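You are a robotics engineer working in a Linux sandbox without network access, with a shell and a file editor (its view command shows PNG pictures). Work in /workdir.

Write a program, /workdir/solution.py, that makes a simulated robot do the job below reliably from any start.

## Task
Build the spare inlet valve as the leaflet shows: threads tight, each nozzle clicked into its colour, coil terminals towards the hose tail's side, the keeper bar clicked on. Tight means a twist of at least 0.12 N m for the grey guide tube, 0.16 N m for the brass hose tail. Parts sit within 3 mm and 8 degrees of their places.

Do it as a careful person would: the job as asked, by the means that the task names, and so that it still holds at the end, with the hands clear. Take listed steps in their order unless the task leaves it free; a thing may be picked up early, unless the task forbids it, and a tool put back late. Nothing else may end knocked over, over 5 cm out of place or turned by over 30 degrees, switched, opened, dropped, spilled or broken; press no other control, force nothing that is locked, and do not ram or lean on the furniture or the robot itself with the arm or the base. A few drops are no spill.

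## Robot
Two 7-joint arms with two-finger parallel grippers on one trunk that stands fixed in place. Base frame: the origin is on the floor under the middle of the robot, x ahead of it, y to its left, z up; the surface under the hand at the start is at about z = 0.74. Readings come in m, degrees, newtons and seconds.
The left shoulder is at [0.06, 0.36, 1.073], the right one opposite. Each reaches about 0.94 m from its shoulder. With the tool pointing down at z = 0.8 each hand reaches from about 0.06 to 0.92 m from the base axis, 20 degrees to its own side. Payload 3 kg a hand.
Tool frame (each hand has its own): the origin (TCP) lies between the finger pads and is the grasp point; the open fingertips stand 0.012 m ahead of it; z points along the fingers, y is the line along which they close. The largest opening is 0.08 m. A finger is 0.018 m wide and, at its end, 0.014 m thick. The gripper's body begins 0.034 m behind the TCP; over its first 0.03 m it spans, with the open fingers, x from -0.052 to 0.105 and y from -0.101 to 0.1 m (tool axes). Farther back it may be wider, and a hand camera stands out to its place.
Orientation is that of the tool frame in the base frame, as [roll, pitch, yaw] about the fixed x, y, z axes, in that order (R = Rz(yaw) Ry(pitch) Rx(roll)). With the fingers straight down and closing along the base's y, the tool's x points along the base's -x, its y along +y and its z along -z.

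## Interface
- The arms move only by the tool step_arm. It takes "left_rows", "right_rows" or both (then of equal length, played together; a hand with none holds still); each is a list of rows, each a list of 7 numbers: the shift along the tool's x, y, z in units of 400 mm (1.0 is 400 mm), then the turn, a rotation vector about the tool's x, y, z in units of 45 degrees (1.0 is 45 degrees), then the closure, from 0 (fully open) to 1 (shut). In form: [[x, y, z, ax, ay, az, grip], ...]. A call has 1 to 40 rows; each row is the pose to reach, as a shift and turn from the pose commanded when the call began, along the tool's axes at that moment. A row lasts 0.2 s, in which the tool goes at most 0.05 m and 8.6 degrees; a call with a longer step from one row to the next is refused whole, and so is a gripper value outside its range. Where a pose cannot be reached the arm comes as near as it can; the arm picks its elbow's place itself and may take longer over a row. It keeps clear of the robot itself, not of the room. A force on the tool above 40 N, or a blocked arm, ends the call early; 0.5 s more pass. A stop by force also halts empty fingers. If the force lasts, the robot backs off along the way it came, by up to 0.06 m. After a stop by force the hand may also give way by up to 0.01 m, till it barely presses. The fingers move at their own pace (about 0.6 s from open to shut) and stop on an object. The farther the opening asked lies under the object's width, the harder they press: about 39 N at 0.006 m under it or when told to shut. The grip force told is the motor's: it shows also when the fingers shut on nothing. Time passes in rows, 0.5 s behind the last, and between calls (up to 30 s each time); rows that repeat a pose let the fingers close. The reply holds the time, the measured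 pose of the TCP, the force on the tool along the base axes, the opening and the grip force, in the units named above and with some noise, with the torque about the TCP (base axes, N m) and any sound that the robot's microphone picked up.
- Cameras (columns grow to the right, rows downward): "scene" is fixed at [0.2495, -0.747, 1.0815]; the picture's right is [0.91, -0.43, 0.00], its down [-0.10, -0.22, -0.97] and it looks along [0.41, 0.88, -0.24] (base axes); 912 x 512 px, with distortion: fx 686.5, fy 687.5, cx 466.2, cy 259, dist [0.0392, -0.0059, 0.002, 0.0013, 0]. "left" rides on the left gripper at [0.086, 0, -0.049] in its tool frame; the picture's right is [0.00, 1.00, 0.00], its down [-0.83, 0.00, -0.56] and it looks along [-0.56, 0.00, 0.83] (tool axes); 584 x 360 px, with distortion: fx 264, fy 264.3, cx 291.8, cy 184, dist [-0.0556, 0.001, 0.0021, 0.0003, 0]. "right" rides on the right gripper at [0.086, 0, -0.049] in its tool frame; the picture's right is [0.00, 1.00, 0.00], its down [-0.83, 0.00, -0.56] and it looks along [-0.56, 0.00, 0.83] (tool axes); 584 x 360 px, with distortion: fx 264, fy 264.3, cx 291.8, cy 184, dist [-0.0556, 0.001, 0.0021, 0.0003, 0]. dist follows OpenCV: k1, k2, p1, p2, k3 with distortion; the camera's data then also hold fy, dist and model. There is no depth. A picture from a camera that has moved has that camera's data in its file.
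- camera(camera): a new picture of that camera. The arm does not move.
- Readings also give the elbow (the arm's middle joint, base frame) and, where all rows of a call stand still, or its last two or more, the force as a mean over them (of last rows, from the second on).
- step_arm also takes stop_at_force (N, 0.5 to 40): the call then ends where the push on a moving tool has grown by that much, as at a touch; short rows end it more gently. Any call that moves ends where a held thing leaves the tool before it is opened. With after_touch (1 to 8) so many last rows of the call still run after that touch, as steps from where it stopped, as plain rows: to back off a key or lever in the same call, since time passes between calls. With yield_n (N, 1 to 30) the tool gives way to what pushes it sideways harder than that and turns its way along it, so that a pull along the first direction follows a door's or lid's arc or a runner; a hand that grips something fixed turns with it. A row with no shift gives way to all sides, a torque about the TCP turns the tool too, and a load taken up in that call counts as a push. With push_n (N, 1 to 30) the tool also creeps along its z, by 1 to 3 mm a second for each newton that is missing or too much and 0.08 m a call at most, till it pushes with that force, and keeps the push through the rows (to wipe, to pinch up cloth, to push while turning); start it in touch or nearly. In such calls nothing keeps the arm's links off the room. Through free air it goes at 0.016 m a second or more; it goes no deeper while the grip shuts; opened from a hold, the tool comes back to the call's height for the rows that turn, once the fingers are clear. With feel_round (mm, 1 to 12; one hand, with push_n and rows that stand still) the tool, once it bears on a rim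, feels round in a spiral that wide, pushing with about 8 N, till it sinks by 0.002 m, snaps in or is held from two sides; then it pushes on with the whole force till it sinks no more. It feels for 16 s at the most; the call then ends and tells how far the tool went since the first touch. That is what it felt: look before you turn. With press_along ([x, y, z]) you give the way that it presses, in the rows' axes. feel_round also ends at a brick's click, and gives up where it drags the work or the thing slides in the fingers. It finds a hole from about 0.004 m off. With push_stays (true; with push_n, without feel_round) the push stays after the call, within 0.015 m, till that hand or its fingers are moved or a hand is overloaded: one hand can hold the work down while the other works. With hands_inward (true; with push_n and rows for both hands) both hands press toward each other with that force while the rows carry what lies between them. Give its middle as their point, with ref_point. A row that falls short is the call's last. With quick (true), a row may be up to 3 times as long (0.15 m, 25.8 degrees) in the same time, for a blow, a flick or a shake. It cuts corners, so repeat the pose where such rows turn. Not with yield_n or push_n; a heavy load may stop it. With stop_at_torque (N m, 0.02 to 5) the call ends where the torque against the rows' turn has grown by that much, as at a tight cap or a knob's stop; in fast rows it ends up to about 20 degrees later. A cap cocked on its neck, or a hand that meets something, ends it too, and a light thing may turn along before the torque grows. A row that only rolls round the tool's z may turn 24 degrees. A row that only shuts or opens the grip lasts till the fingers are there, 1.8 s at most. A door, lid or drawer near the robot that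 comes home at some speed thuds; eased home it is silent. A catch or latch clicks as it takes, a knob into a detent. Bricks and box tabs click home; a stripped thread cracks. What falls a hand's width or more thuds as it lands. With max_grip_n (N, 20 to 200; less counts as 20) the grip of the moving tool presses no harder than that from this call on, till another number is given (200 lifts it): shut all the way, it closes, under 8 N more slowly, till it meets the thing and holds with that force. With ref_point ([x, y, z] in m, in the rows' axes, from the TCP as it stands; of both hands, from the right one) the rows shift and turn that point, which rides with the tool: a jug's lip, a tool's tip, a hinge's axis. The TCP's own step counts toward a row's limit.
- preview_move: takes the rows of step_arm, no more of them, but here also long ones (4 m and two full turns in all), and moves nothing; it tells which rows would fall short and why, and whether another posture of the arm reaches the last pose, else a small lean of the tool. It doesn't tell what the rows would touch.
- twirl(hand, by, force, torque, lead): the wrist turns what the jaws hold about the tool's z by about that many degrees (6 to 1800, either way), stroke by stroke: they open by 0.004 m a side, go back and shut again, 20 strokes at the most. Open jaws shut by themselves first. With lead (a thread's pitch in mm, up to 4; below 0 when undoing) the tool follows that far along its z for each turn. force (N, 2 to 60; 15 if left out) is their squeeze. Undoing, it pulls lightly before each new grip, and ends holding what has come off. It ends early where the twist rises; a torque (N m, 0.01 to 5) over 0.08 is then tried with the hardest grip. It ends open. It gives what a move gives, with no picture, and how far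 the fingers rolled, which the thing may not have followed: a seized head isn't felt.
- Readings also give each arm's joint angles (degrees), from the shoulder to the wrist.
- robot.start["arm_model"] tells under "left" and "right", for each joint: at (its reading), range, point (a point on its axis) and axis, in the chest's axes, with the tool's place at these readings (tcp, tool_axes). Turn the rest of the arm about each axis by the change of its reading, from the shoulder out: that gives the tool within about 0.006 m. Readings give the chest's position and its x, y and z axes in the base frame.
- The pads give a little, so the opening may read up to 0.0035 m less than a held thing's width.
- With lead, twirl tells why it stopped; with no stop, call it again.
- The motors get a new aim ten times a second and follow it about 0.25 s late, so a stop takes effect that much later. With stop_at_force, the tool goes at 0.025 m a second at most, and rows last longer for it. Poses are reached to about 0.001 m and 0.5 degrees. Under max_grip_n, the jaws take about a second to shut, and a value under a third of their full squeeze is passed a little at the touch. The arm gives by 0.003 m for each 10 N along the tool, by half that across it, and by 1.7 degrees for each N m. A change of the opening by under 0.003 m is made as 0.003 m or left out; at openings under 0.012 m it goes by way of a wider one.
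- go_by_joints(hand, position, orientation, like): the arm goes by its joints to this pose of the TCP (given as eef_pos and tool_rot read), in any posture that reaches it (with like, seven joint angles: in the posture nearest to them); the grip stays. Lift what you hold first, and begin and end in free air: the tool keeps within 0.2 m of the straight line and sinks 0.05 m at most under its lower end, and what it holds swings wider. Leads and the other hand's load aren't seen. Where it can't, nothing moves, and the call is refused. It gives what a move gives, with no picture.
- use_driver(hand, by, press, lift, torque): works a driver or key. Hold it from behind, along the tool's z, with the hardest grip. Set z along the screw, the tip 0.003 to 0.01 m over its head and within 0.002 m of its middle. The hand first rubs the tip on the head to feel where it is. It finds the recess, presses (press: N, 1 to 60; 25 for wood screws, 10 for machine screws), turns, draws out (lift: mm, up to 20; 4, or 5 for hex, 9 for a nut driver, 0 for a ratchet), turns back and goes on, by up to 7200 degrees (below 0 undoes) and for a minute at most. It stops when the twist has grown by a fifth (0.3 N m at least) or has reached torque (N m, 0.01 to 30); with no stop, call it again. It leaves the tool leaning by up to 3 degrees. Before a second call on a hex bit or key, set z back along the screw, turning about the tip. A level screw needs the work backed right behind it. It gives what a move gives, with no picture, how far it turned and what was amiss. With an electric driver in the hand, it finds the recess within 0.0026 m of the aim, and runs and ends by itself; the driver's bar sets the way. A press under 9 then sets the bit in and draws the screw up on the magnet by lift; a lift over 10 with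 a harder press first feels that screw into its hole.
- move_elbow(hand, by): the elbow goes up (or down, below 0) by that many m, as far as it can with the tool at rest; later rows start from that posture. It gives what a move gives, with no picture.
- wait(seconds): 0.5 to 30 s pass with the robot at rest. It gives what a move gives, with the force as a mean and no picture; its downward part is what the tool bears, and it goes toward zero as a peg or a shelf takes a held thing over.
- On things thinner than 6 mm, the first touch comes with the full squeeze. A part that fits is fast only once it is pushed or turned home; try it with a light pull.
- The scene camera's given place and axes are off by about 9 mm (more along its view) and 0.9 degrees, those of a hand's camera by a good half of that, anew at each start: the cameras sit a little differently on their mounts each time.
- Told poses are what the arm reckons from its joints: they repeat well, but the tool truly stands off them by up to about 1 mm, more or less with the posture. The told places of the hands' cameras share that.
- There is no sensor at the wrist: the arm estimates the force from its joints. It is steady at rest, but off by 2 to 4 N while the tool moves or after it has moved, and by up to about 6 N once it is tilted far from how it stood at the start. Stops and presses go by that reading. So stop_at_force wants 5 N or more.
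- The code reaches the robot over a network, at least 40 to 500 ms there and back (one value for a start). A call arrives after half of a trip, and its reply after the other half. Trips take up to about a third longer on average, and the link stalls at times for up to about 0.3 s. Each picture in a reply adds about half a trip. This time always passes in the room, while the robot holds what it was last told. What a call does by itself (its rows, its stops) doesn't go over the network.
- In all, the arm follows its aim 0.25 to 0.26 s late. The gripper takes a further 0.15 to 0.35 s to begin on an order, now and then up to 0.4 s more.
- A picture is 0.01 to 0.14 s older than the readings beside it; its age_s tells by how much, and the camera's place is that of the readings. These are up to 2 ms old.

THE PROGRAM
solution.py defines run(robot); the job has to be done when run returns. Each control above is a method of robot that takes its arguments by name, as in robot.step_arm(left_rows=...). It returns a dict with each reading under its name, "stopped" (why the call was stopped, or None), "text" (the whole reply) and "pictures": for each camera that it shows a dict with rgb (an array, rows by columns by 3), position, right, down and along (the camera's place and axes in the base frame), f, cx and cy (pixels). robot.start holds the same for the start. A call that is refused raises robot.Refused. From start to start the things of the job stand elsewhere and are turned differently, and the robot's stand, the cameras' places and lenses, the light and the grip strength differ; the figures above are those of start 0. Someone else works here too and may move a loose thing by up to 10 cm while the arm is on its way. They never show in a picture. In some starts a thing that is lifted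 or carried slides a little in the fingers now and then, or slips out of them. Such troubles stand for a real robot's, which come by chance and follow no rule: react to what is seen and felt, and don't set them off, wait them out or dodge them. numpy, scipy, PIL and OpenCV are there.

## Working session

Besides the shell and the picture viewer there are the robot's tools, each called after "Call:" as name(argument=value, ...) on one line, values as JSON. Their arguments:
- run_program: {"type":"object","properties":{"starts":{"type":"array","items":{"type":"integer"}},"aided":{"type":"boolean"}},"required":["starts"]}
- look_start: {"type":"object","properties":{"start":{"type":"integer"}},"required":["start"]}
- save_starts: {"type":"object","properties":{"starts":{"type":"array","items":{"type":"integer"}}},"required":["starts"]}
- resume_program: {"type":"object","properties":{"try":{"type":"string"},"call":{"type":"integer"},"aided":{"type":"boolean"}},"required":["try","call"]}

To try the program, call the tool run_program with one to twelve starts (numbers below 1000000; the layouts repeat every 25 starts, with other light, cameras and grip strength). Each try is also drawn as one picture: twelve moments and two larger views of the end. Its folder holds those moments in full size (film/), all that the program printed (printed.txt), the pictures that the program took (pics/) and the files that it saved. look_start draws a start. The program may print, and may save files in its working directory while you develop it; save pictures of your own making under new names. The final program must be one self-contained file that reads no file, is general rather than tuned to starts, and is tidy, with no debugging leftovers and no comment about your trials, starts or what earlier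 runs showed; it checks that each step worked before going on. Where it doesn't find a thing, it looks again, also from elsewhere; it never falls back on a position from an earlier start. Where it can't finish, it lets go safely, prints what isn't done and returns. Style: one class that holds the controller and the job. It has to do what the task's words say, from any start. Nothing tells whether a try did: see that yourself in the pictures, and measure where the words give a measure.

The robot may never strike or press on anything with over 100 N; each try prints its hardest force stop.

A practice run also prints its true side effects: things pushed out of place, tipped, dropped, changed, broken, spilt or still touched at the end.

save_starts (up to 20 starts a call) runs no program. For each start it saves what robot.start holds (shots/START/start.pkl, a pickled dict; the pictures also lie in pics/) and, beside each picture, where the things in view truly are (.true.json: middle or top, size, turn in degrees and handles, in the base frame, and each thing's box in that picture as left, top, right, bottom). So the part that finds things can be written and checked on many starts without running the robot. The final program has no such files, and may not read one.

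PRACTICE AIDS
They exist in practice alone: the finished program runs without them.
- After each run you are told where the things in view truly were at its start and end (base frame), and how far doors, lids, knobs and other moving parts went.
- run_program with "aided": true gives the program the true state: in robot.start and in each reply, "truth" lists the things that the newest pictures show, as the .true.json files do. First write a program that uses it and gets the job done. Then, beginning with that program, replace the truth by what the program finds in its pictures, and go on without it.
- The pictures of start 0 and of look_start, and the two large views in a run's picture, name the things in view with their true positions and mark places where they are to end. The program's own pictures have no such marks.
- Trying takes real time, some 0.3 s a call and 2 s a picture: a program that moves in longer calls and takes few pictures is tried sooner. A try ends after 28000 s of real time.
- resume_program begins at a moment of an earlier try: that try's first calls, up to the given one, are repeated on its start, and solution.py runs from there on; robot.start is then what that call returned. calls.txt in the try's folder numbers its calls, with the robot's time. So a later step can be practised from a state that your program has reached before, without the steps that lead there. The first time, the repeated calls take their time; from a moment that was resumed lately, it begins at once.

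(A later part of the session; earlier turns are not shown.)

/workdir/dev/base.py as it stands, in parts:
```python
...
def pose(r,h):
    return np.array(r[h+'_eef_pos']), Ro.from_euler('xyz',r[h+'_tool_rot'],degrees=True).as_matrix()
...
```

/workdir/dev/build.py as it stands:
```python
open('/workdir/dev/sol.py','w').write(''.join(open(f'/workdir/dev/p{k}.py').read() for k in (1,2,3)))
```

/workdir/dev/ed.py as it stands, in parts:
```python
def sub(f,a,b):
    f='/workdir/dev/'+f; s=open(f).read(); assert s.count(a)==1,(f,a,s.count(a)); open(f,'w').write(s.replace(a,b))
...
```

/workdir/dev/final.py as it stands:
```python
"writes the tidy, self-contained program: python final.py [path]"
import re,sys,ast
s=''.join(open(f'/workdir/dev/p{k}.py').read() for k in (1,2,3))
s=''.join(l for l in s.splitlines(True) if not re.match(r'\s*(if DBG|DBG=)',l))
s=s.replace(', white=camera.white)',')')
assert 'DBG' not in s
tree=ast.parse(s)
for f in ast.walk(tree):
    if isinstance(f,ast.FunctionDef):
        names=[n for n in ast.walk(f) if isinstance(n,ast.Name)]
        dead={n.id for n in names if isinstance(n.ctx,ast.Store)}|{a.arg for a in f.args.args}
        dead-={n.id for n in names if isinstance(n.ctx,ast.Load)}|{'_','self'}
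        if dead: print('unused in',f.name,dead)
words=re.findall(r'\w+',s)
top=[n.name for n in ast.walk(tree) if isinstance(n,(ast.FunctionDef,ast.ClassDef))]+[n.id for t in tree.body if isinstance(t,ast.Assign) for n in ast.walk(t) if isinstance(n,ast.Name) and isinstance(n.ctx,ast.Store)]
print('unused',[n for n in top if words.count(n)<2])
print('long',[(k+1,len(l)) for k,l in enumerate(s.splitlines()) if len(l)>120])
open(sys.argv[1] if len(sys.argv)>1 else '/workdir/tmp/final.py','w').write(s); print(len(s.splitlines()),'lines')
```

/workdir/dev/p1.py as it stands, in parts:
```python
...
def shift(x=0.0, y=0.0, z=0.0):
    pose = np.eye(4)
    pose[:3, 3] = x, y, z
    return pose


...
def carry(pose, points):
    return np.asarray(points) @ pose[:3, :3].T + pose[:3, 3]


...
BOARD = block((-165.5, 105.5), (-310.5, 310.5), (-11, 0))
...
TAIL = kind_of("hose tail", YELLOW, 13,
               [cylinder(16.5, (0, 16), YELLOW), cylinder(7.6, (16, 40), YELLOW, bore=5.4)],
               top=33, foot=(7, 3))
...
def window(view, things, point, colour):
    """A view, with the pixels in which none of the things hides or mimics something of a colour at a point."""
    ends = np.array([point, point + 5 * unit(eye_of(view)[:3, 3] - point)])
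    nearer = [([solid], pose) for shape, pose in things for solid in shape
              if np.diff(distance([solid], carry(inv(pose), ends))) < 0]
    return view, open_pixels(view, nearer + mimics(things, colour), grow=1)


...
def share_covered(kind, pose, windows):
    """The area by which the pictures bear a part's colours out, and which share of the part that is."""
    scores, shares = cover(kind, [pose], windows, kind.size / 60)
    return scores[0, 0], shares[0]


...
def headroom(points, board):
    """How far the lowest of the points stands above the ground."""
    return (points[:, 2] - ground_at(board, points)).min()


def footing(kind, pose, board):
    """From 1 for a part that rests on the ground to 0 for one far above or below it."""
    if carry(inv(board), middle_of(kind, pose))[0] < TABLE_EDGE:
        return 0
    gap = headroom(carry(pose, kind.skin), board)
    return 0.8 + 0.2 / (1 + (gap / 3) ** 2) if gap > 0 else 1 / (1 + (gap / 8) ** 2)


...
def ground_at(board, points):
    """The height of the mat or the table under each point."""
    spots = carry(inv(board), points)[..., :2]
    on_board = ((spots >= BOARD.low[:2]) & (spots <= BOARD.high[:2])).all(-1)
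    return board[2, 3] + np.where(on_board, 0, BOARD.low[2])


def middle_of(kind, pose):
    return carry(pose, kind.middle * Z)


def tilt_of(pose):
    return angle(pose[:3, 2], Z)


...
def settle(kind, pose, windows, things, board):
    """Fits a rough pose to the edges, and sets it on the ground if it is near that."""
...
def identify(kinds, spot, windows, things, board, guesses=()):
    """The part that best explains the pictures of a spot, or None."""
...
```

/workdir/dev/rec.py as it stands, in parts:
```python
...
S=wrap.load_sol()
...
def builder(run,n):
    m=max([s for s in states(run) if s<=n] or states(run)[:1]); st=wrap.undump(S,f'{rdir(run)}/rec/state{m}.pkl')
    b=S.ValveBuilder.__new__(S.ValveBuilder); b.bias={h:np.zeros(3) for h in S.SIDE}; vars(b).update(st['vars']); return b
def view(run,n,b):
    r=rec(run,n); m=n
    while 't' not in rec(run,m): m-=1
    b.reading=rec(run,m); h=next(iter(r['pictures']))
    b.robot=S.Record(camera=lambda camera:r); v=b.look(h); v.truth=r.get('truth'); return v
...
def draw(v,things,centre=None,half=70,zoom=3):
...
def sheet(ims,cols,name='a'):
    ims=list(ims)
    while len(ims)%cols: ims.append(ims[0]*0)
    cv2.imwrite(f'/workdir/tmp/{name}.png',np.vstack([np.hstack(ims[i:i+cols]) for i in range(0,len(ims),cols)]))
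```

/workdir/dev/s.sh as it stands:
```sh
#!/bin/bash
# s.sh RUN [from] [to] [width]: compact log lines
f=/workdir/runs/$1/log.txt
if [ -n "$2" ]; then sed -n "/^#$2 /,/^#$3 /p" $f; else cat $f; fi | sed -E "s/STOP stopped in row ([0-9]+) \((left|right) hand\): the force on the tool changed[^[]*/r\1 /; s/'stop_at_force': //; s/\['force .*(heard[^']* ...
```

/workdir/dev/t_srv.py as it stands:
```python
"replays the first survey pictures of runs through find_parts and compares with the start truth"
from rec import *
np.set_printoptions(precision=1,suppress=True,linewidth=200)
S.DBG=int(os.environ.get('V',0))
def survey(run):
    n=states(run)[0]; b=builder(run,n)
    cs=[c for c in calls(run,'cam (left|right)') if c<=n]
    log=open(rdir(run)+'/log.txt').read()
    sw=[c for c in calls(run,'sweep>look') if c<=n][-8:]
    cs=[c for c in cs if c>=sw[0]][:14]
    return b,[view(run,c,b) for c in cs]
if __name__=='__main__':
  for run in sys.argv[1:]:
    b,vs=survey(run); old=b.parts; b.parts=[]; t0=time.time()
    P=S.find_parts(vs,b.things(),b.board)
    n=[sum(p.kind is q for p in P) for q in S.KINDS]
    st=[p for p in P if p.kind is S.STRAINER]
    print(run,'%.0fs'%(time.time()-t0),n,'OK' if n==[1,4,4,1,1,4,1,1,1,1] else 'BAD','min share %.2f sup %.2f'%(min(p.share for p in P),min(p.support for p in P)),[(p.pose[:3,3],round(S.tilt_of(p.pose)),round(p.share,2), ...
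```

```bash
cd /workdir; sed -n '/^def mimics/,/^def identify/p' dev/p1.py; sed -n '/^def refine/,/^def sights_of/p' dev/p1.py; grep -n "TAIL = " -A4 dev/p1.py
cat > dev/t_x.py <<'E'
from rec import *
np.set_printoptions(precision=1,suppress=True,linewidth=200)
run='031_start42'
b=builder(run,179)
part=[p for p in b.parts if p.kind is S.TAIL][0]
print(part.pose[:3,3],S.tilt_of(part.pose))
vs=[view(run,c,b) for c in (182,184,261,263)]
true=S.shift(592.6,387.3,740.1)
sheet([draw(v,[(S.TAIL.shape,true),(S.TAIL.shape,part.pose)],true[:3,3]+[0,0,15]) for v in vs]+[draw(v,[],true[:3,3]+[0,0,15]) for v in vs],4)
S.DBG=2
things=b.things(part); middle=S.middle_of(part.kind,part.pose)
for w in (vs[:2],vs[2:]):
    W=[S.window(v,things,middle,S.TAIL.colour) for v in w]
    f=S.identify([S.TAIL],middle,W,things,b.board,[part.pose]); print(f and (f.pose[:3,3],S.tilt_of(f.pose)))
    p,s=S.settle(S.TAIL,true,W,things,b.board); print('from true',p[:3,3],S.tilt_of(p),s,S.share_covered(S.TAIL,p,W),S.footing(S.TAIL,p,b.board))
E
cd dev; python t_x.py
```

```text
def mimics(things, colour):
    """The solids among the things that could be taken for something of a colour."""
    return [([solid], pose) for shape, pose in things for solid in shape
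            if solid.colour & (WARM if colour & WARM else colour)]


def window(view, things, point, colour):
    """A view, with the pixels in which none of the things hides or mimics something of a colour at a point."""
    ends = np.array([point, point + 5 * unit(eye_of(view)[:3, 3] - point)])
    nearer = [([solid], pose) for shape, pose in things for solid in shape
              if np.diff(distance([solid], carry(inv(pose), ends))) < 0]
    return view, open_pixels(view, nearer + mimics(things, colour), grow=1)


def cover(kind, poses, windows, cell, moves=np.zeros((1, 3))):
    """How well a shape covers its colours in some (view, clear pixels) pairs.

    Returns the right less the wrong area for each pose and each move of it, and the whole area for each pose.
    """
    shape, poses = [solid for solid in kind.shape if solid.colour], np.asarray(poses)
    turns, places = poses[:, :3, :3].transpose(0, 2, 1), poses[:, None, :3, 3]
    middles = np.array([(solid.low + solid.high) / 2 for solid in shape]) @ turns + places
    middle = middles.mean((0, 1))
    colours = np.array(list({solid.colour for solid in shape}), np.uint16)
    weights = np.where(colours == kind.colour, 1, 0.6)
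    scores, areas = np.zeros((len(poses), len(moves))), np.zeros((len(poses), 2))
    for view, clear in windows:
        eye = eye_of(view)
        zoom = max((middle - eye[:3, 3]) @ eye[:3, 2], 30) / view.lens[0, 0] / cell
        outlines = [zoom * project(view, solid.corners @ turns + places) for solid in shape]
        every = np.concatenate(outlines, 1).reshape(-1, 2)
        low = every.min(0)
        size = np.minimum(np.ptp(every, axis=0), 250).astype(int) + 2
        slides = zoom * (project(view, middle + moves) - project(view, middle))
        rim = int(min(abs(slides).max(), 100)) + 1
        crop = np.c_[np.eye(2) * zoom, rim - low], tuple(size + 2 * rim)
        bits, seen = (cv2.warpAffine(layer, *crop, flags=cv2.INTER_NEAREST) for layer in (view.bits, clear))
        gains = np.float32(np.where(bits[..., None] & colours, weights, -0.6 * weights) * seen[..., None])
        for n, order in enumerate(np.argsort(-norm(middles - eye[:3, 3], axis=2))):
            canvas = np.zeros(size[::-1], np.uint16)
            for k in order:
                hull = cv2.convexHull(np.int32(8 * (outlines[k][n] - low)))
                cv2.fillConvexPoly(canvas, hull, shape[k].colour, cv2.LINE_8, 3)
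            matches = cv2.matchTemplate(gains, np.float32(canvas[..., None] == colours), cv2.TM_CCORR)
            scores[n] += cv2.remap(matches, np.float32(slides + rim)[None], None, cv2.INTER_LINEAR)[0]
            main = (canvas == kind.colour) & (seen[rim:-rim, rim:-rim] > 0)
            areas[n] += np.count_nonzero(bits[rim:-rim, rim:-rim][main] & kind.colour), main.sum()
    return scores * cell ** 2, areas[:, 0] / np.maximum(areas[:, 1], 60 / cell ** 2)


def share_covered(kind, pose, windows):
    """The area by which the pictures bear a part's colours out, and which share of the part that is."""
    scores, shares = cover(kind, [pose], windows, kind.size / 60)
    return scores[0, 0], shares[0]


def attitudes(kind):
    """The ways in which a part may stand, lean or lie."""
    if kind is BAR:
        return [turn(Z, yaw) for yaw in range(-90, 90, 6)]
    tilts, spins = ((0, 25, 90), range(0, 360, 45)) if kind is COIL else ((0, 25, 75, 90, 105, 120, 180), [0])
    return [turn(Z, yaw) @ turn(Y, tilt) @ turn(Z, spin) for tilt in tilts
            for yaw in (range(0, 360, 30 if kind is not COIL else 45) if tilt % 180 else [0]) for spin in spins]


def headroom(points, board):
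    """How far the lowest of the points stands above the ground."""
    return (points[:, 2] - ground_at(board, points)).min()


def footing(kind, pose, board):
    """From 1 for a part that rests on the ground to 0 for one far above or below it."""
    if carry(inv(board), middle_of(kind, pose))[0] < TABLE_EDGE:
        return 0
    gap = headroom(carry(pose, kind.skin), board)
    return 0.8 + 0.2 / (1 + (gap / 3) ** 2) if gap > 0 else 1 / (1 + (gap / 8) ** 2)


def search_pose(kind, spot, windows, board):
    """The few poses near a spot in which a part's shape best covers its colours in the pictures."""
    down = shift(z=-kind.middle)

    def best_of(poses, cells, reach, count):
        cell = kind.size / cells
        steps = np.linspace(-reach, reach, 2 * min(int(reach / cell), 12) + 1)
        moves = np.array(list(itertools.product(steps, steps, steps[abs(steps) < 14])))
        scores = cover(kind, np.array(poses) @ down, windows, cell, moves)[0]
        poses = [shift(*moves[row.argmax()]) @ pose for pose, row in zip(poses, scores)]
        merits = [row.max() * footing(kind, pose @ down, board) for pose, row in zip(poses, scores)]
        return [poses[k] for k in np.argsort(merits)[::-1][:count]]

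    found = []
    for pose in best_of([shift(*spot) @ attitude for attitude in attitudes(kind)], 18,
                        kind.size * (1 if kind is BAR else 0.5), 3):
        for degrees, cells in ((14, 24), (7, 32)):
            axes = [Z / 3] if kind is BAR else pose[:3, :3].T[:2 + (kind is COIL)]
            tips = itertools.product((0, -degrees, degrees), repeat=len(axes))
            pose, = best_of([nudged(pose, np.r_[0, 0, 0, np.dot(tip, axes)]) for tip in tips],
                            cells, kind.size * degrees / 70, 1)
        found.append(pose @ down)
    return found


def locate(kind, pose, views, things, slips, doubt, tool):
    """Finds a held part, starting from some slides along the tool's x and z and some swings between the pads.

    Returns the pose and the share of the part that its colours bear out.
    """
    windows = [window(view, things, middle_of(kind, pose), kind.colour) for view in views]
    sights, pivot, best = sights_of(views, things), tool @ shift(z=6), Record(merit=-np.inf)
    for x, z, swing in sorted(itertools.product(*slips), key=norm):
        start = pivot @ shift(x, 0, z) @ turn(Y, swing) @ inv(pivot) @ pose
        if best.merit < 0 or share_covered(kind, start, windows)[1] > 0.7 * best.share:
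            fit, support = refine(kind.shape, start, sights, doubt, (3, 2.5, 2, 1.5, 1.5, 1.5), pivot)
            share = share_covered(kind, fit, windows)[1]
            slip = offset(pivot, fit @ inv(pose) @ pivot)
            merit = (0.2 + support - 0.004 * norm(slip)) * share
            if DBG>1: print('   ', x, z, swing, offset(inv(tool) @ pose, inv(tool) @ fit)[[0, 2, 4]], round(share, 2), round(support, 2), round(merit, 3))
            if merit > best.merit:
                best = Record(merit=merit, pose=fit, share=share, support=support)
    if DBG: locate.support = best.support
    return best.pose, best.share


LEVELS = np.array([-5, 2, 8, 15, 25, 35, 45])
CELLS = np.stack(np.meshgrid(LEVELS, np.arange(-480, 480, 2), np.arange(-230, 300, 2), indexing="ij")[::-1], -1,
                 dtype=np.float32)


def colour_cloud(views, things, board, colour):
    """Which cells over the table most pictures show in a colour that none of the things explains."""
    seen, found = np.zeros((2, *CELLS.shape[:3]), np.uint8)
    rows, columns = np.float32(np.indices(CELLS.shape[1:3]))
    for view in views:
        shown = np.uint8(view.bits & colour > 0) & open_pixels(view, mimics(things, colour))
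        marked = open_pixels(view, things) + 2 * shown
        for k, corner in enumerate(CELLS[:, 0, 0]):
            matrix = projection(view) @ board @ np.c_[[2, 0, 0, 0], [0, 2, 0, 0], [*corner, 1]]
            layer = cv2.warpPerspective(marked, matrix, rows.shape[::-1], flags=cv2.WARP_INVERSE_MAP)
            a, b, c = np.float32(matrix[2])
            layer *= abs(a * columns + b * rows + c - 215) < 215
            seen[k] += layer > 0
            found[k] += layer > 1
    return (found >= 2) & (found >= 0.66 * seen)


def ground_at(board, points):
    """The height of the mat or the table under each point."""
    spots = carry(inv(board), points)[..., :2]
    on_board = ((spots >= BOARD.low[:2]) & (spots <= BOARD.high[:2])).all(-1)
    return board[2, 3] + np.where(on_board, 0, BOARD.low[2])


def middle_of(kind, pose):
    return carry(pose, kind.middle * Z)


def tilt_of(pose):
    return angle(pose[:3, 2], Z)


def best_windows(views, things, point, colour, count=4):
    """The nearest views that have the point in plain sight, each with its clear pixels."""
    chosen = []
    for view in sorted(views, key=lambda view: norm(eye_of(view)[:3, 3] - point)):
        column, row = np.int32(project(view, point))
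        if 8 < column < view.rgb.shape[1] - 8 and 8 < row < view.rgb.shape[0] - 8 and len(chosen) < count:
            clear = window(view, things, point, colour)[1]
            if clear[row - 6:row + 7, column - 6:column + 7].mean() > 0.5:
                chosen.append((view, clear))
    return chosen


def spun(kind, pose):
    """Poses to start a fit from. A coil gets several, since one of its terminals passes for the other."""
    return [pose @ turn(Z, degrees) for degrees in ((0, -11, 11, -22, 22) if kind is COIL else [0])]


def settle(kind, pose, windows, things, board):
    """Fits a rough pose to the edges, and sets it on the ground if it is near that."""
    sights = sights_of([view for view, _ in windows], things)
    pose, support = refine(kind.shape, pose, sights, [2, 2, 2, 8, 8, 8], (3, 2.5, 2, 1.5, 1.5, 1.5))
    if kind is COIL and tilt_of(pose) > 120:
        pose = pose @ COIL_OVER
    height = ground_at(board, pose[:3, 3]) if kind is not BAR else pose[2, 3]
    height = min((height, board[2, 3]), key=lambda level: abs(level - pose[2, 3]))
    if tilt_of(pose) < 18 and abs(height - pose[2, 3]) < 4.5:
        standing = shift(*middle_of(kind, pose)[:2], height) @ turn(Z, bearing(pose[:3, 0]))
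        standing = refine(kind.shape, standing, sights, [2, 2, 0.1, 1e-3, 1e-3, 8], (3, 2.5, 2, 1.5, 1.5, 1.5))
        if tilt_of(pose) < 8 or standing[1] > 0.85 * support:
            return standing
    gap = headroom(carry(pose, kind.skin), board)
    return (shift(z=-gap) @ pose if -2.5 < gap < 1.5 else pose), support


def identify(kinds, spot, windows, things, board, guesses=()):
def refine(shape, guess, sights, doubt, reaches=(2.5, 2, 1.5, 1.5, 1.5), frame=None):
    """Fits a pose to the edges in some (view, screens) pairs, within a doubt along and about a frame's axes.

    Returns the pose and how well the edges bear it out, from 0 to 1.
    """
    moved = frame = shift(*guess[:3, 3]) if frame is None else frame
    axes = np.kron(np.eye(2), frame[:3, :3])
    pose, stiffness = guess, axes / np.square(doubt) @ axes.T
    for reach in reaches:
        points, pulls, offsets, weights = map(np.concatenate, zip(*[
            edge_terms(view, shape, pose, screens, reach) for view, screens in sights]))
        if len(points) < 12:
            return pose, 0.0
        slopes = levers(points, pulls, moved[:3, 3])
        moved = nudged(moved, np.linalg.solve(slopes.T @ (slopes * weights[:, None]) + stiffness,
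                                              slopes.T @ (weights * offsets) - stiffness @ offset(frame, moved)))
        pose = moved @ inv(frame) @ guess
    return pose, weights.mean()


def sights_of(views, things):
146:TAIL = kind_of("hose tail", YELLOW, 13,
147-               [cylinder(16.5, (0, 16), YELLOW), cylinder(7.6, (16, 40), YELLOW, bore=5.4)],
148-               top=33, foot=(7, 3))
149-PLUNGER = kind_of("plunger", BRICK, 2, [cylinder(9.8, (0, 4.5), BRICK), cylinder(4, (4.5, 27), STEEL)],
150-                  top=25, foot=(0, -2.5, 2.5))
[594.  384.6 741.3] 21.902931947483896
     hose tail 1507 0.8 0.2 0.86 107 5
     hose tail 1586 0.87 0.32 0.35 0 103
     hose tail 1586 0.87 0.32 0.35 0 103
     hose tail 1400 0.77 0.15 0.69 22 103
None
from true [593.1 386.7 740.1] 2.0868293394411935e-06 0.34454296132623263 (np.float64(1594.893657337782), np.float64(0.8770500825536599)) 0.34616295472525455
     hose tail 1454 0.79 0.16 1.0 84 -53
     hose tail 1884 0.89 0.35 0.34 0 66
     hose tail 1469 0.82 0.13 0.61 80 128
     hose tail 1724 0.88 0.18 0.7 21 108
None
from true [592.6 387.3 740.1] 2.543513237210378e-06 0.35486394639201313 (np.float64(1861.2993351155599), np.float64(0.8880107941403238)) 0.9999852977973588
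```

View /workdir/tmp/a.png

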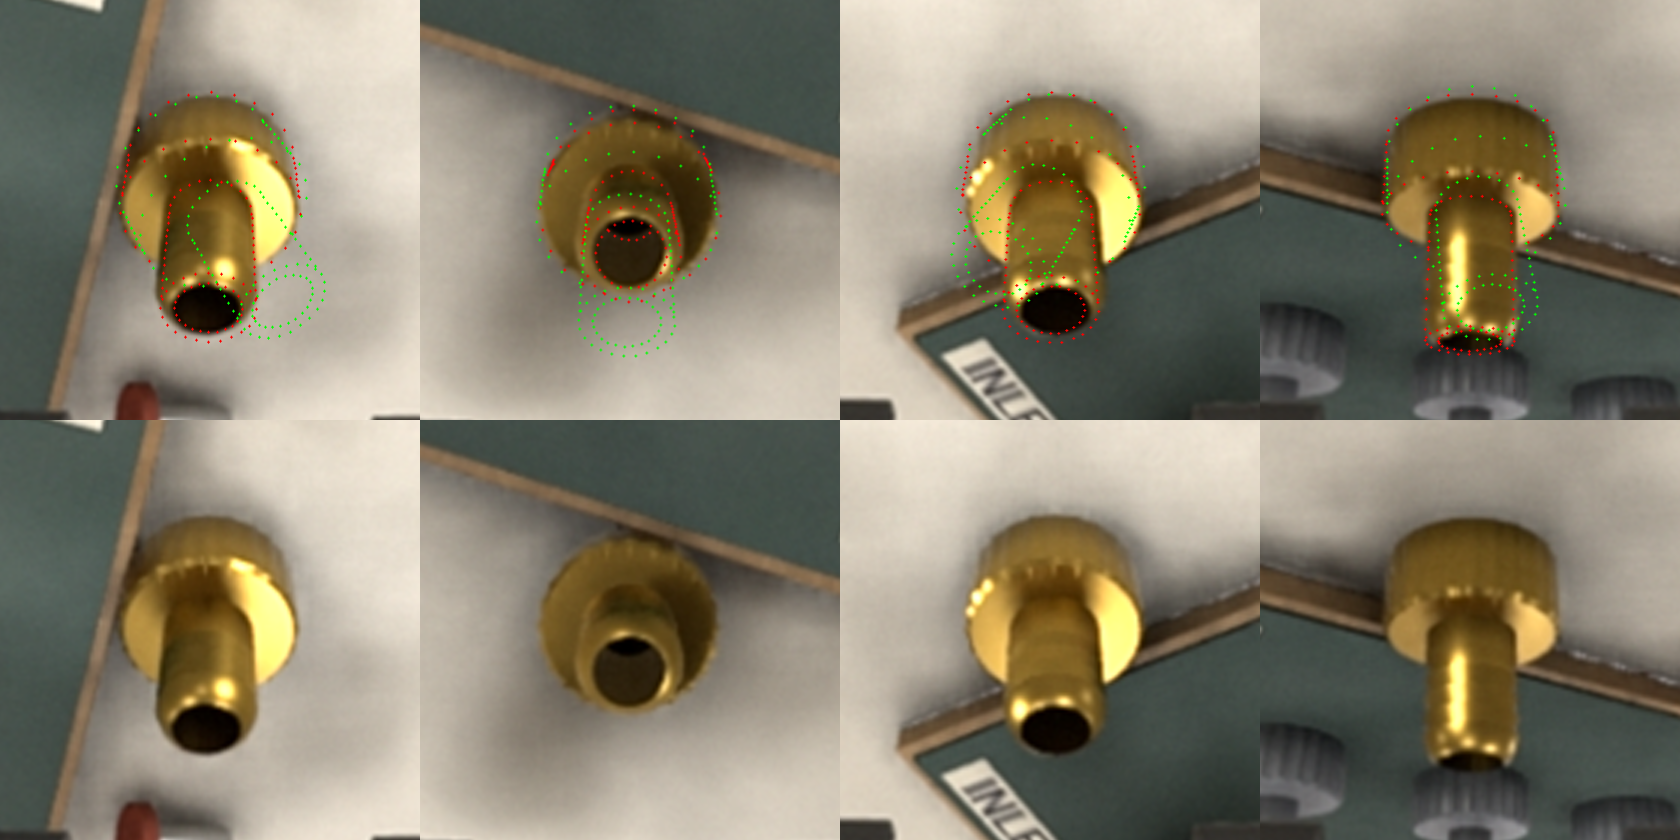

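```bash
cd /workdir; grep -n "headroom\|ground_at" dev/p?.py; cat dev/ed.py; sed -n '/^def shortfall/,/^def /p;/^def crowding/,/^def /p' dev/p2.py
```

```text
dev/p1.py:541:def headroom(points, board):
dev/p1.py:543:    return (points[:, 2] - ground_at(board, points)).min()
dev/p1.py:550:    gap = headroom(carry(pose, kind.skin), board)
dev/p1.py:622:def ground_at(board, points):
dev/p1.py:660:    height = ground_at(board, pose[:3, 3]) if kind is not BAR else pose[2, 3]
dev/p1.py:667:    gap = headroom(carry(pose, kind.skin), board)
dev/p2.py:67:    if headroom(carry(tool, corners_of(shape)), board) < 0.4:
dev/p2.py:77:    return max(0, 13.5 - ahead, (0.6 - headroom(carry(tool, corners_of(fingers(opening))), board)) / -tool[2, 2])
def sub(f,a,b):
    f='/workdir/dev/'+f; s=open(f).read(); assert s.count(a)==1,(f,a,s.count(a)); open(f,'w').write(s.replace(a,b))
def between(f,a,b,new):
    f='/workdir/dev/'+f; s=open(f).read(); assert s.count(a)==1,(f,a,s.count(a)); i=s.index(a); j=s.index(b,i+len(a)); open(f,'w').write(s[:i]+new+s[j:])
def crowding(tool, opening, points, board):
    """A cost that grows as the gripper comes near the points or the ground, and is infinite where it touches."""
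    shape = fingers(opening) + HAND
    if headroom(carry(tool, corners_of(shape)), board) < 0.4:
        return np.inf
    gap = gap_to(points, shape, tool)
    return max(6 - gap, 0) ** 2 / 4 if gap > 1 else np.inf


def shortfall(tool, opening, points, board):
def shortfall(tool, opening, points, board):
    """How far the tool has to draw back for its fingertips to clear the ground and the points."""
    x, y, z = ((points - tool[:3, 3]) @ tool[:3, :3]).T
    ahead = z[(abs(x) < 10.5) & (abs(abs(y) - opening / 2 - 7) < 8.3)].min(initial=np.inf)
    return max(0, 13.5 - ahead, (0.6 - headroom(carry(tool, corners_of(fingers(opening))), board)) / -tool[2, 2])


def grasps(heights, pitches, spins):
```

```bash
cd /workdir/dev; python - <<'E'
from ed import *
sub('p1.py','''def headroom(points, board):
    """How far the lowest of the points stands above the ground."""
    return (points[:, 2] - ground_at(board, points)).min()''','''def headroom(points, board, inset=0):
    """How far the lowest of the points stands above the ground."""
    return (points[:, 2] - ground_at(board, points, inset)).min()''')
sub('p1.py','''        return 0
    gap = headroom(carry(pose, kind.skin), board)''','''        return 0
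    gap = headroom(carry(pose, kind.skin), board, inset=3)''')
sub('p1.py','''def ground_at(board, points):
    """The height of the mat or the table under each point."""''','''def ground_at(board, points, inset=0):
    """The height of the mat or the table under each point. The board's rim counts as table up to the inset."""''')
sub('p1.py','((spots >= BOARD.low[:2]) & (spots <= BOARD.high[:2])).all(-1)','((spots >= BOARD.low[:2] + inset) & (spots <= BOARD.high[:2] - inset)).all(-1)')
E
nproc; python t_x.py | grep -v "^    "
(python t_srv.py 031_start42 031_start73 031_start64 026_start55 > ../tmp/s1.txt 2>&1 &
python t_srv.py 031_start82 031_start40 031_start44 029_start39 > ../tmp/s2.txt 2>&1 & wait); cat ../tmp/s1.txt ../tmp/s2.txt
```

```text
2
[594.  384.6 741.3] 21.902931947483896
(array([593. , 386.3, 740.1]), np.float64(1.912412825446495e-06))
from true [593.1 386.7 740.1] 2.0868293394411935e-06 0.34454296132623263 (np.float64(1594.893657337782), np.float64(0.8770500825536599)) 0.9999993824272356
(array([593.4, 386.5, 740. ]), np.float64(1.618438593307259e-06))
from true [592.6 387.3 740.1] 2.543513237210378e-06 0.35486394639201313 (np.float64(1861.2993351155599), np.float64(0.8880107941403238)) 0.9999852977973588
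031_start42 45s [1, 4, 4, 1, 1, 4, 1, 1, 1, 1] OK min share 0.67 sup 0.35 [(array([526.1, 232.2, 749.9]), 90, np.float64(0.67), np.float64(0.53))]
031_start73 43s [1, 4, 4, 1, 1, 4, 1, 1, 1, 1] OK min share 0.76 sup 0.42 [(array([481.4, 120.7, 749.8]), 89, np.float64(0.76), np.float64(0.49))]
031_start64 45s [1, 4, 4, 1, 1, 4, 1, 1, 1, 1] OK min share 0.82 sup 0.40 [(array([565.7,  80.8, 751.1]), 0, np.float64(0.94), np.float64(0.4))]
026_start55 49s [1, 4, 4, 1, 1, 4, 1, 1, 1, 1] OK min share 0.82 sup 0.29 [(array([825. , 224.6, 751.2]), 0, np.float64(0.82), np.float64(0.37))]
031_start82 44s [1, 4, 4, 1, 1, 4, 1, 1, 1, 1] OK min share 0.84 sup 0.45 [(array([806.4, 258.9, 751.2]), 0, np.float64(0.85), np.float64(0.46))]
031_start40 50s [1, 4, 4, 1, 1, 4, 1, 1, 1, 1] OK min share 0.78 sup 0.35 [(array([749.4, -31.4, 750.9]), 0, np.float64(0.88), np.float64(0.39))]
031_start44 46s [1, 4, 4, 1, 1, 4, 1, 1, 1, 1] OK min share 0.54 sup 0.33 [(array([426.4, 183.1, 750. ]), 90, np.float64(0.54), np.float64(0.53))]
029_start39 57s [1, 4, 3, 1, 0, 3, 1, 1, 1, 1] BAD min share 0.79 sup 0.21 []
```

```bash
cd /workdir; for s in 73 64 82 40 42 44; do echo "== $s"; grep -E "^(click|caught|coil )" runs/031_start$s/log.txt | cut -c1-70 | tr '\n' '|' | cut -c1-700; echo; done; dev/s.sh 031_start42 378 386 130
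```

```text
== 73
click True 1.25|click True -0.3|click True 0.0|click True 0.85|coil [ 0.74  0.3   0.4   0.4  -0.81 -0.68] 0.71 0.55 [0.0, 0.42, 0.34]|coil [ 0.05  0.41  0.64 -0.13 -0.51 -0.33] 0.75 0.52 [0.41, 0.33, 0.0]|coil [ 0.69 -0.31  0.45 -0.28 -1.38  0.42] 0.76 0.57 [0.0, 0.46, 0.0]|coil [ 0.28  0.2   0.42 -0.72 -0.9   1.3 ] 0.78 0.56 [0.0, 0.43, 0.0]|click True 0.3|

== 64
click True 0.91|click True -0.19|click True -0.59|click True -1.81|coil [ 0.39  0.19 -0.17  0.76 -0.79 -2.86] 0.73 0.51 [0.0, 0.38, 0.29]|coil [ 1.04 -0.02 -0.03 -0.05 -1.44 -0.08] 0.73 0.55 [0.0, 0.4, 0.0]|coil [ 0.98  0.14  0.08  0.12 -1.32 -1.11] 0.77 0.52 [0.0, 0.37, 0.0]|coil [ 0.7  -0.25  0.26 -0.15 -0.49  0.49] 0.67 0.48 [0.41, 0.33, 0.0]|click True 0.09|

== 82
click True 0.7|click True -0.6|click True -0.5|click True -0.11|coil [ 0.16  0.15  0.44  0.65 -1.05 -0.38] 0.71 0.56 [0.0, 0.39, 0.3]|coil [ 0.62 -0.15  0.34  0.03 -1.28 -0.08] 0.73 0.52 [0.0, 0.38, 0.0]|coil [ 0.47  0.19  0.4  -0.36 -0.98 -1.62] 0.76 0.51 [0.0, 0.35, 0.0]|coil [ 0.13 -0.33  0.3  -0.93 -1.06  0.01] 0.73 0.55 [0.0, 0.3, 0.0]|click True 2.79|

== 40
click True -1.16|click True 0.34|click True -0.47|click True 0.1|coil [ 0.02  0.44  0.77  0.46 -0.95  0.13] 0.73 0.54 [0.0, 0.39, 0.31]|coil [ 0.61 -0.2   0.69 -0.69 -0.7   1.67] 0.72 0.53 [0.43, 0.33, 0.0]|coil [ 0.58  0.08  0.69 -0.15 -0.98  1.81] 0.76 0.53 [0.0, 0.37, 0.0]|coil [ 0.21  0.25  0.57 -0.06 -1.11 -0.44] 0.75 0.52 [0.0, 0.41, 0.24]|click True 0.3|

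== 42
click True -1.39|click True -0.99|click True -0.29|click True -0.29|coil [ 0.07  0.37  0.28  0.7  -0.55  0.11] 0.75 0.51 [0.0, 0.37, 0.39]|coil [ 0.24  0.19  0.26  0.13 -1.22 -0.67] 0.78 0.5 [0.0, 0.36, 0.0]|coil [ 0.69 -0.17  0.24  0.24 -1.12 -0.35] 0.77 0.48 [0.0, 0.39, 0.25]|coil [-0.29 -0.08  0.43 -0.21 -0.98 -1.17] 0.75 0.47 [0.0, 0.35, 0.0]|click True -0.08|

== 44
click True 0.81|click True 0.21|click True 0.21|click True 1.31|coil [ 0.04  0.75  0.5   0.24 -0.95  0.71] 0.72 0.47 [0.0, 0.39, 0.33]|coil [ 0.39 -0.07  0.46  0.11 -1.23 -0.28] 0.77 0.5 [0.0, 0.38, 0.0]|coil [ 0.72  0.43  0.39 -0.3  -1.01 -0.35] 0.77 0.47 [0.0, 0.33, 0.0]|coil [ 0.63 -0.34  0.4  -1.67 -0.64  1.01] 0.75 0.49 [0.0, 0.27, 0.0]|click True 0.33|

#378 t1029 follow L[14] 708.0,295.2,840.3 F0,-0,1 w35.3/0
#379 look cam left
inspect 0.97 0.39 [ -0.18   0.31  -0.    -0.    -0.   -29.99] 1
route guide tube [707.86 295.19 750.98] 0.0 0.32 left   seat
#380 t1032 follow L[2] 707.7,295.2,827.6 F-1,-2,4 w21.5/0
#381 t1034 reach_for><genexpr>>feel L[7] 708.7,295.2,800.2 F0,-3,2 w21.5/0 {8}
#382 t1035 grip L[1] 708.5,295.2,800.4 F-0,-1,3 w12.2/44 STOP stopped in row 1 (left hand): the force on the tool passed its limit
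#383 t1036 grip L[1] 708.5,295.2,800.4 F-0,-1,2 w12.2/43
#384 t1041 follow L[21] 708.0,138.2,866.1 F1,0,1 w12.2/44
#385 t1045 feel L[24] 708.2,137.9,828.3 F1,-2,3 w11.9/44 {6} r21 
foot [-0.59] [ 0.2 -0.3]
#386 t1047 grip L[1] 708.2,137.9,828.3 F1,-2,3 w20.1/0
```

```bash
cd /workdir; ls runs/029_start39/rec/state* | sed 's/.*state//;s/.pkl//' | sort -n | head -5 | tr '\n' ' '; echo; grep -nE "Mishap|MISHAP" runs/029_start39/log.txt | head -6; for k in 1 2 3; do cp dev/p$k.py dev/p$k.032; done; python dev/final.py /workdir/solution.py; python -m pyflakes solution.py 2>&1 | head; python -c "import ast;ast.parse(open('solution.py').read())"; grep -nE "open\(|import |/workdir|truth|DBG" solution.py; head -30 solution.py; df -h /workdir | tail -1; free -m
```

```text
26 54 82 110 126 
31:Mishap: the left camera did not find the valve body.
32:MISHAP at 26 
65:Mishap: the left camera did not find the valve body.
66:MISHAP at 54 
99:Mishap: the left camera did not find the valve body.
100:MISHAP at 82 
unused ['__init__']
long []
1821 lines
python3.13: No module named pyflakes
7:import contextlib
8:import itertools
9:from collections import Counter
10:from types import SimpleNamespace as Record
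12:import cv2
13:import numpy as np
14:from numpy.linalg import inv, norm
15:from scipy.optimize import least_squares
16:from scipy.spatial import KDTree
17:from scipy.spatial.transform import Rotation
"""Builds the spare inlet valve with two arms and their hand cameras.

Lengths are in millimetres, angles in degrees, and poses are 4 x 4 matrices in the base frame.
A part's own frame has its origin under its foot and z along its axis as it sits in the valve.
The valve's frame has its origin on the mat under the middle of the seats and x towards the inlet.
"""
import contextlib
import itertools
from collections import Counter
from types import SimpleNamespace as Record

import cv2
import numpy as np
from numpy.linalg import inv, norm
from scipy.optimize import least_squares
from scipy.spatial import KDTree
from scipy.spatial.transform import Rotation

X, Y, Z = np.eye(3)
SIDE = {"left": 1, "right": -1}
OTHER = {"left": "right", "right": "left"}


# ---------------------------------------------------------------- poses

def shift(x=0.0, y=0.0, z=0.0):
    pose = np.eye(4)
    pose[:3, 3] = x, y, z
    return pose

/dev/vda        252G   11G   71G  13% /
               total        used        free      shared  buff/cache   available
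Mem:            3984         432        3334          13         508        3552
Swap:              0           0           0
```

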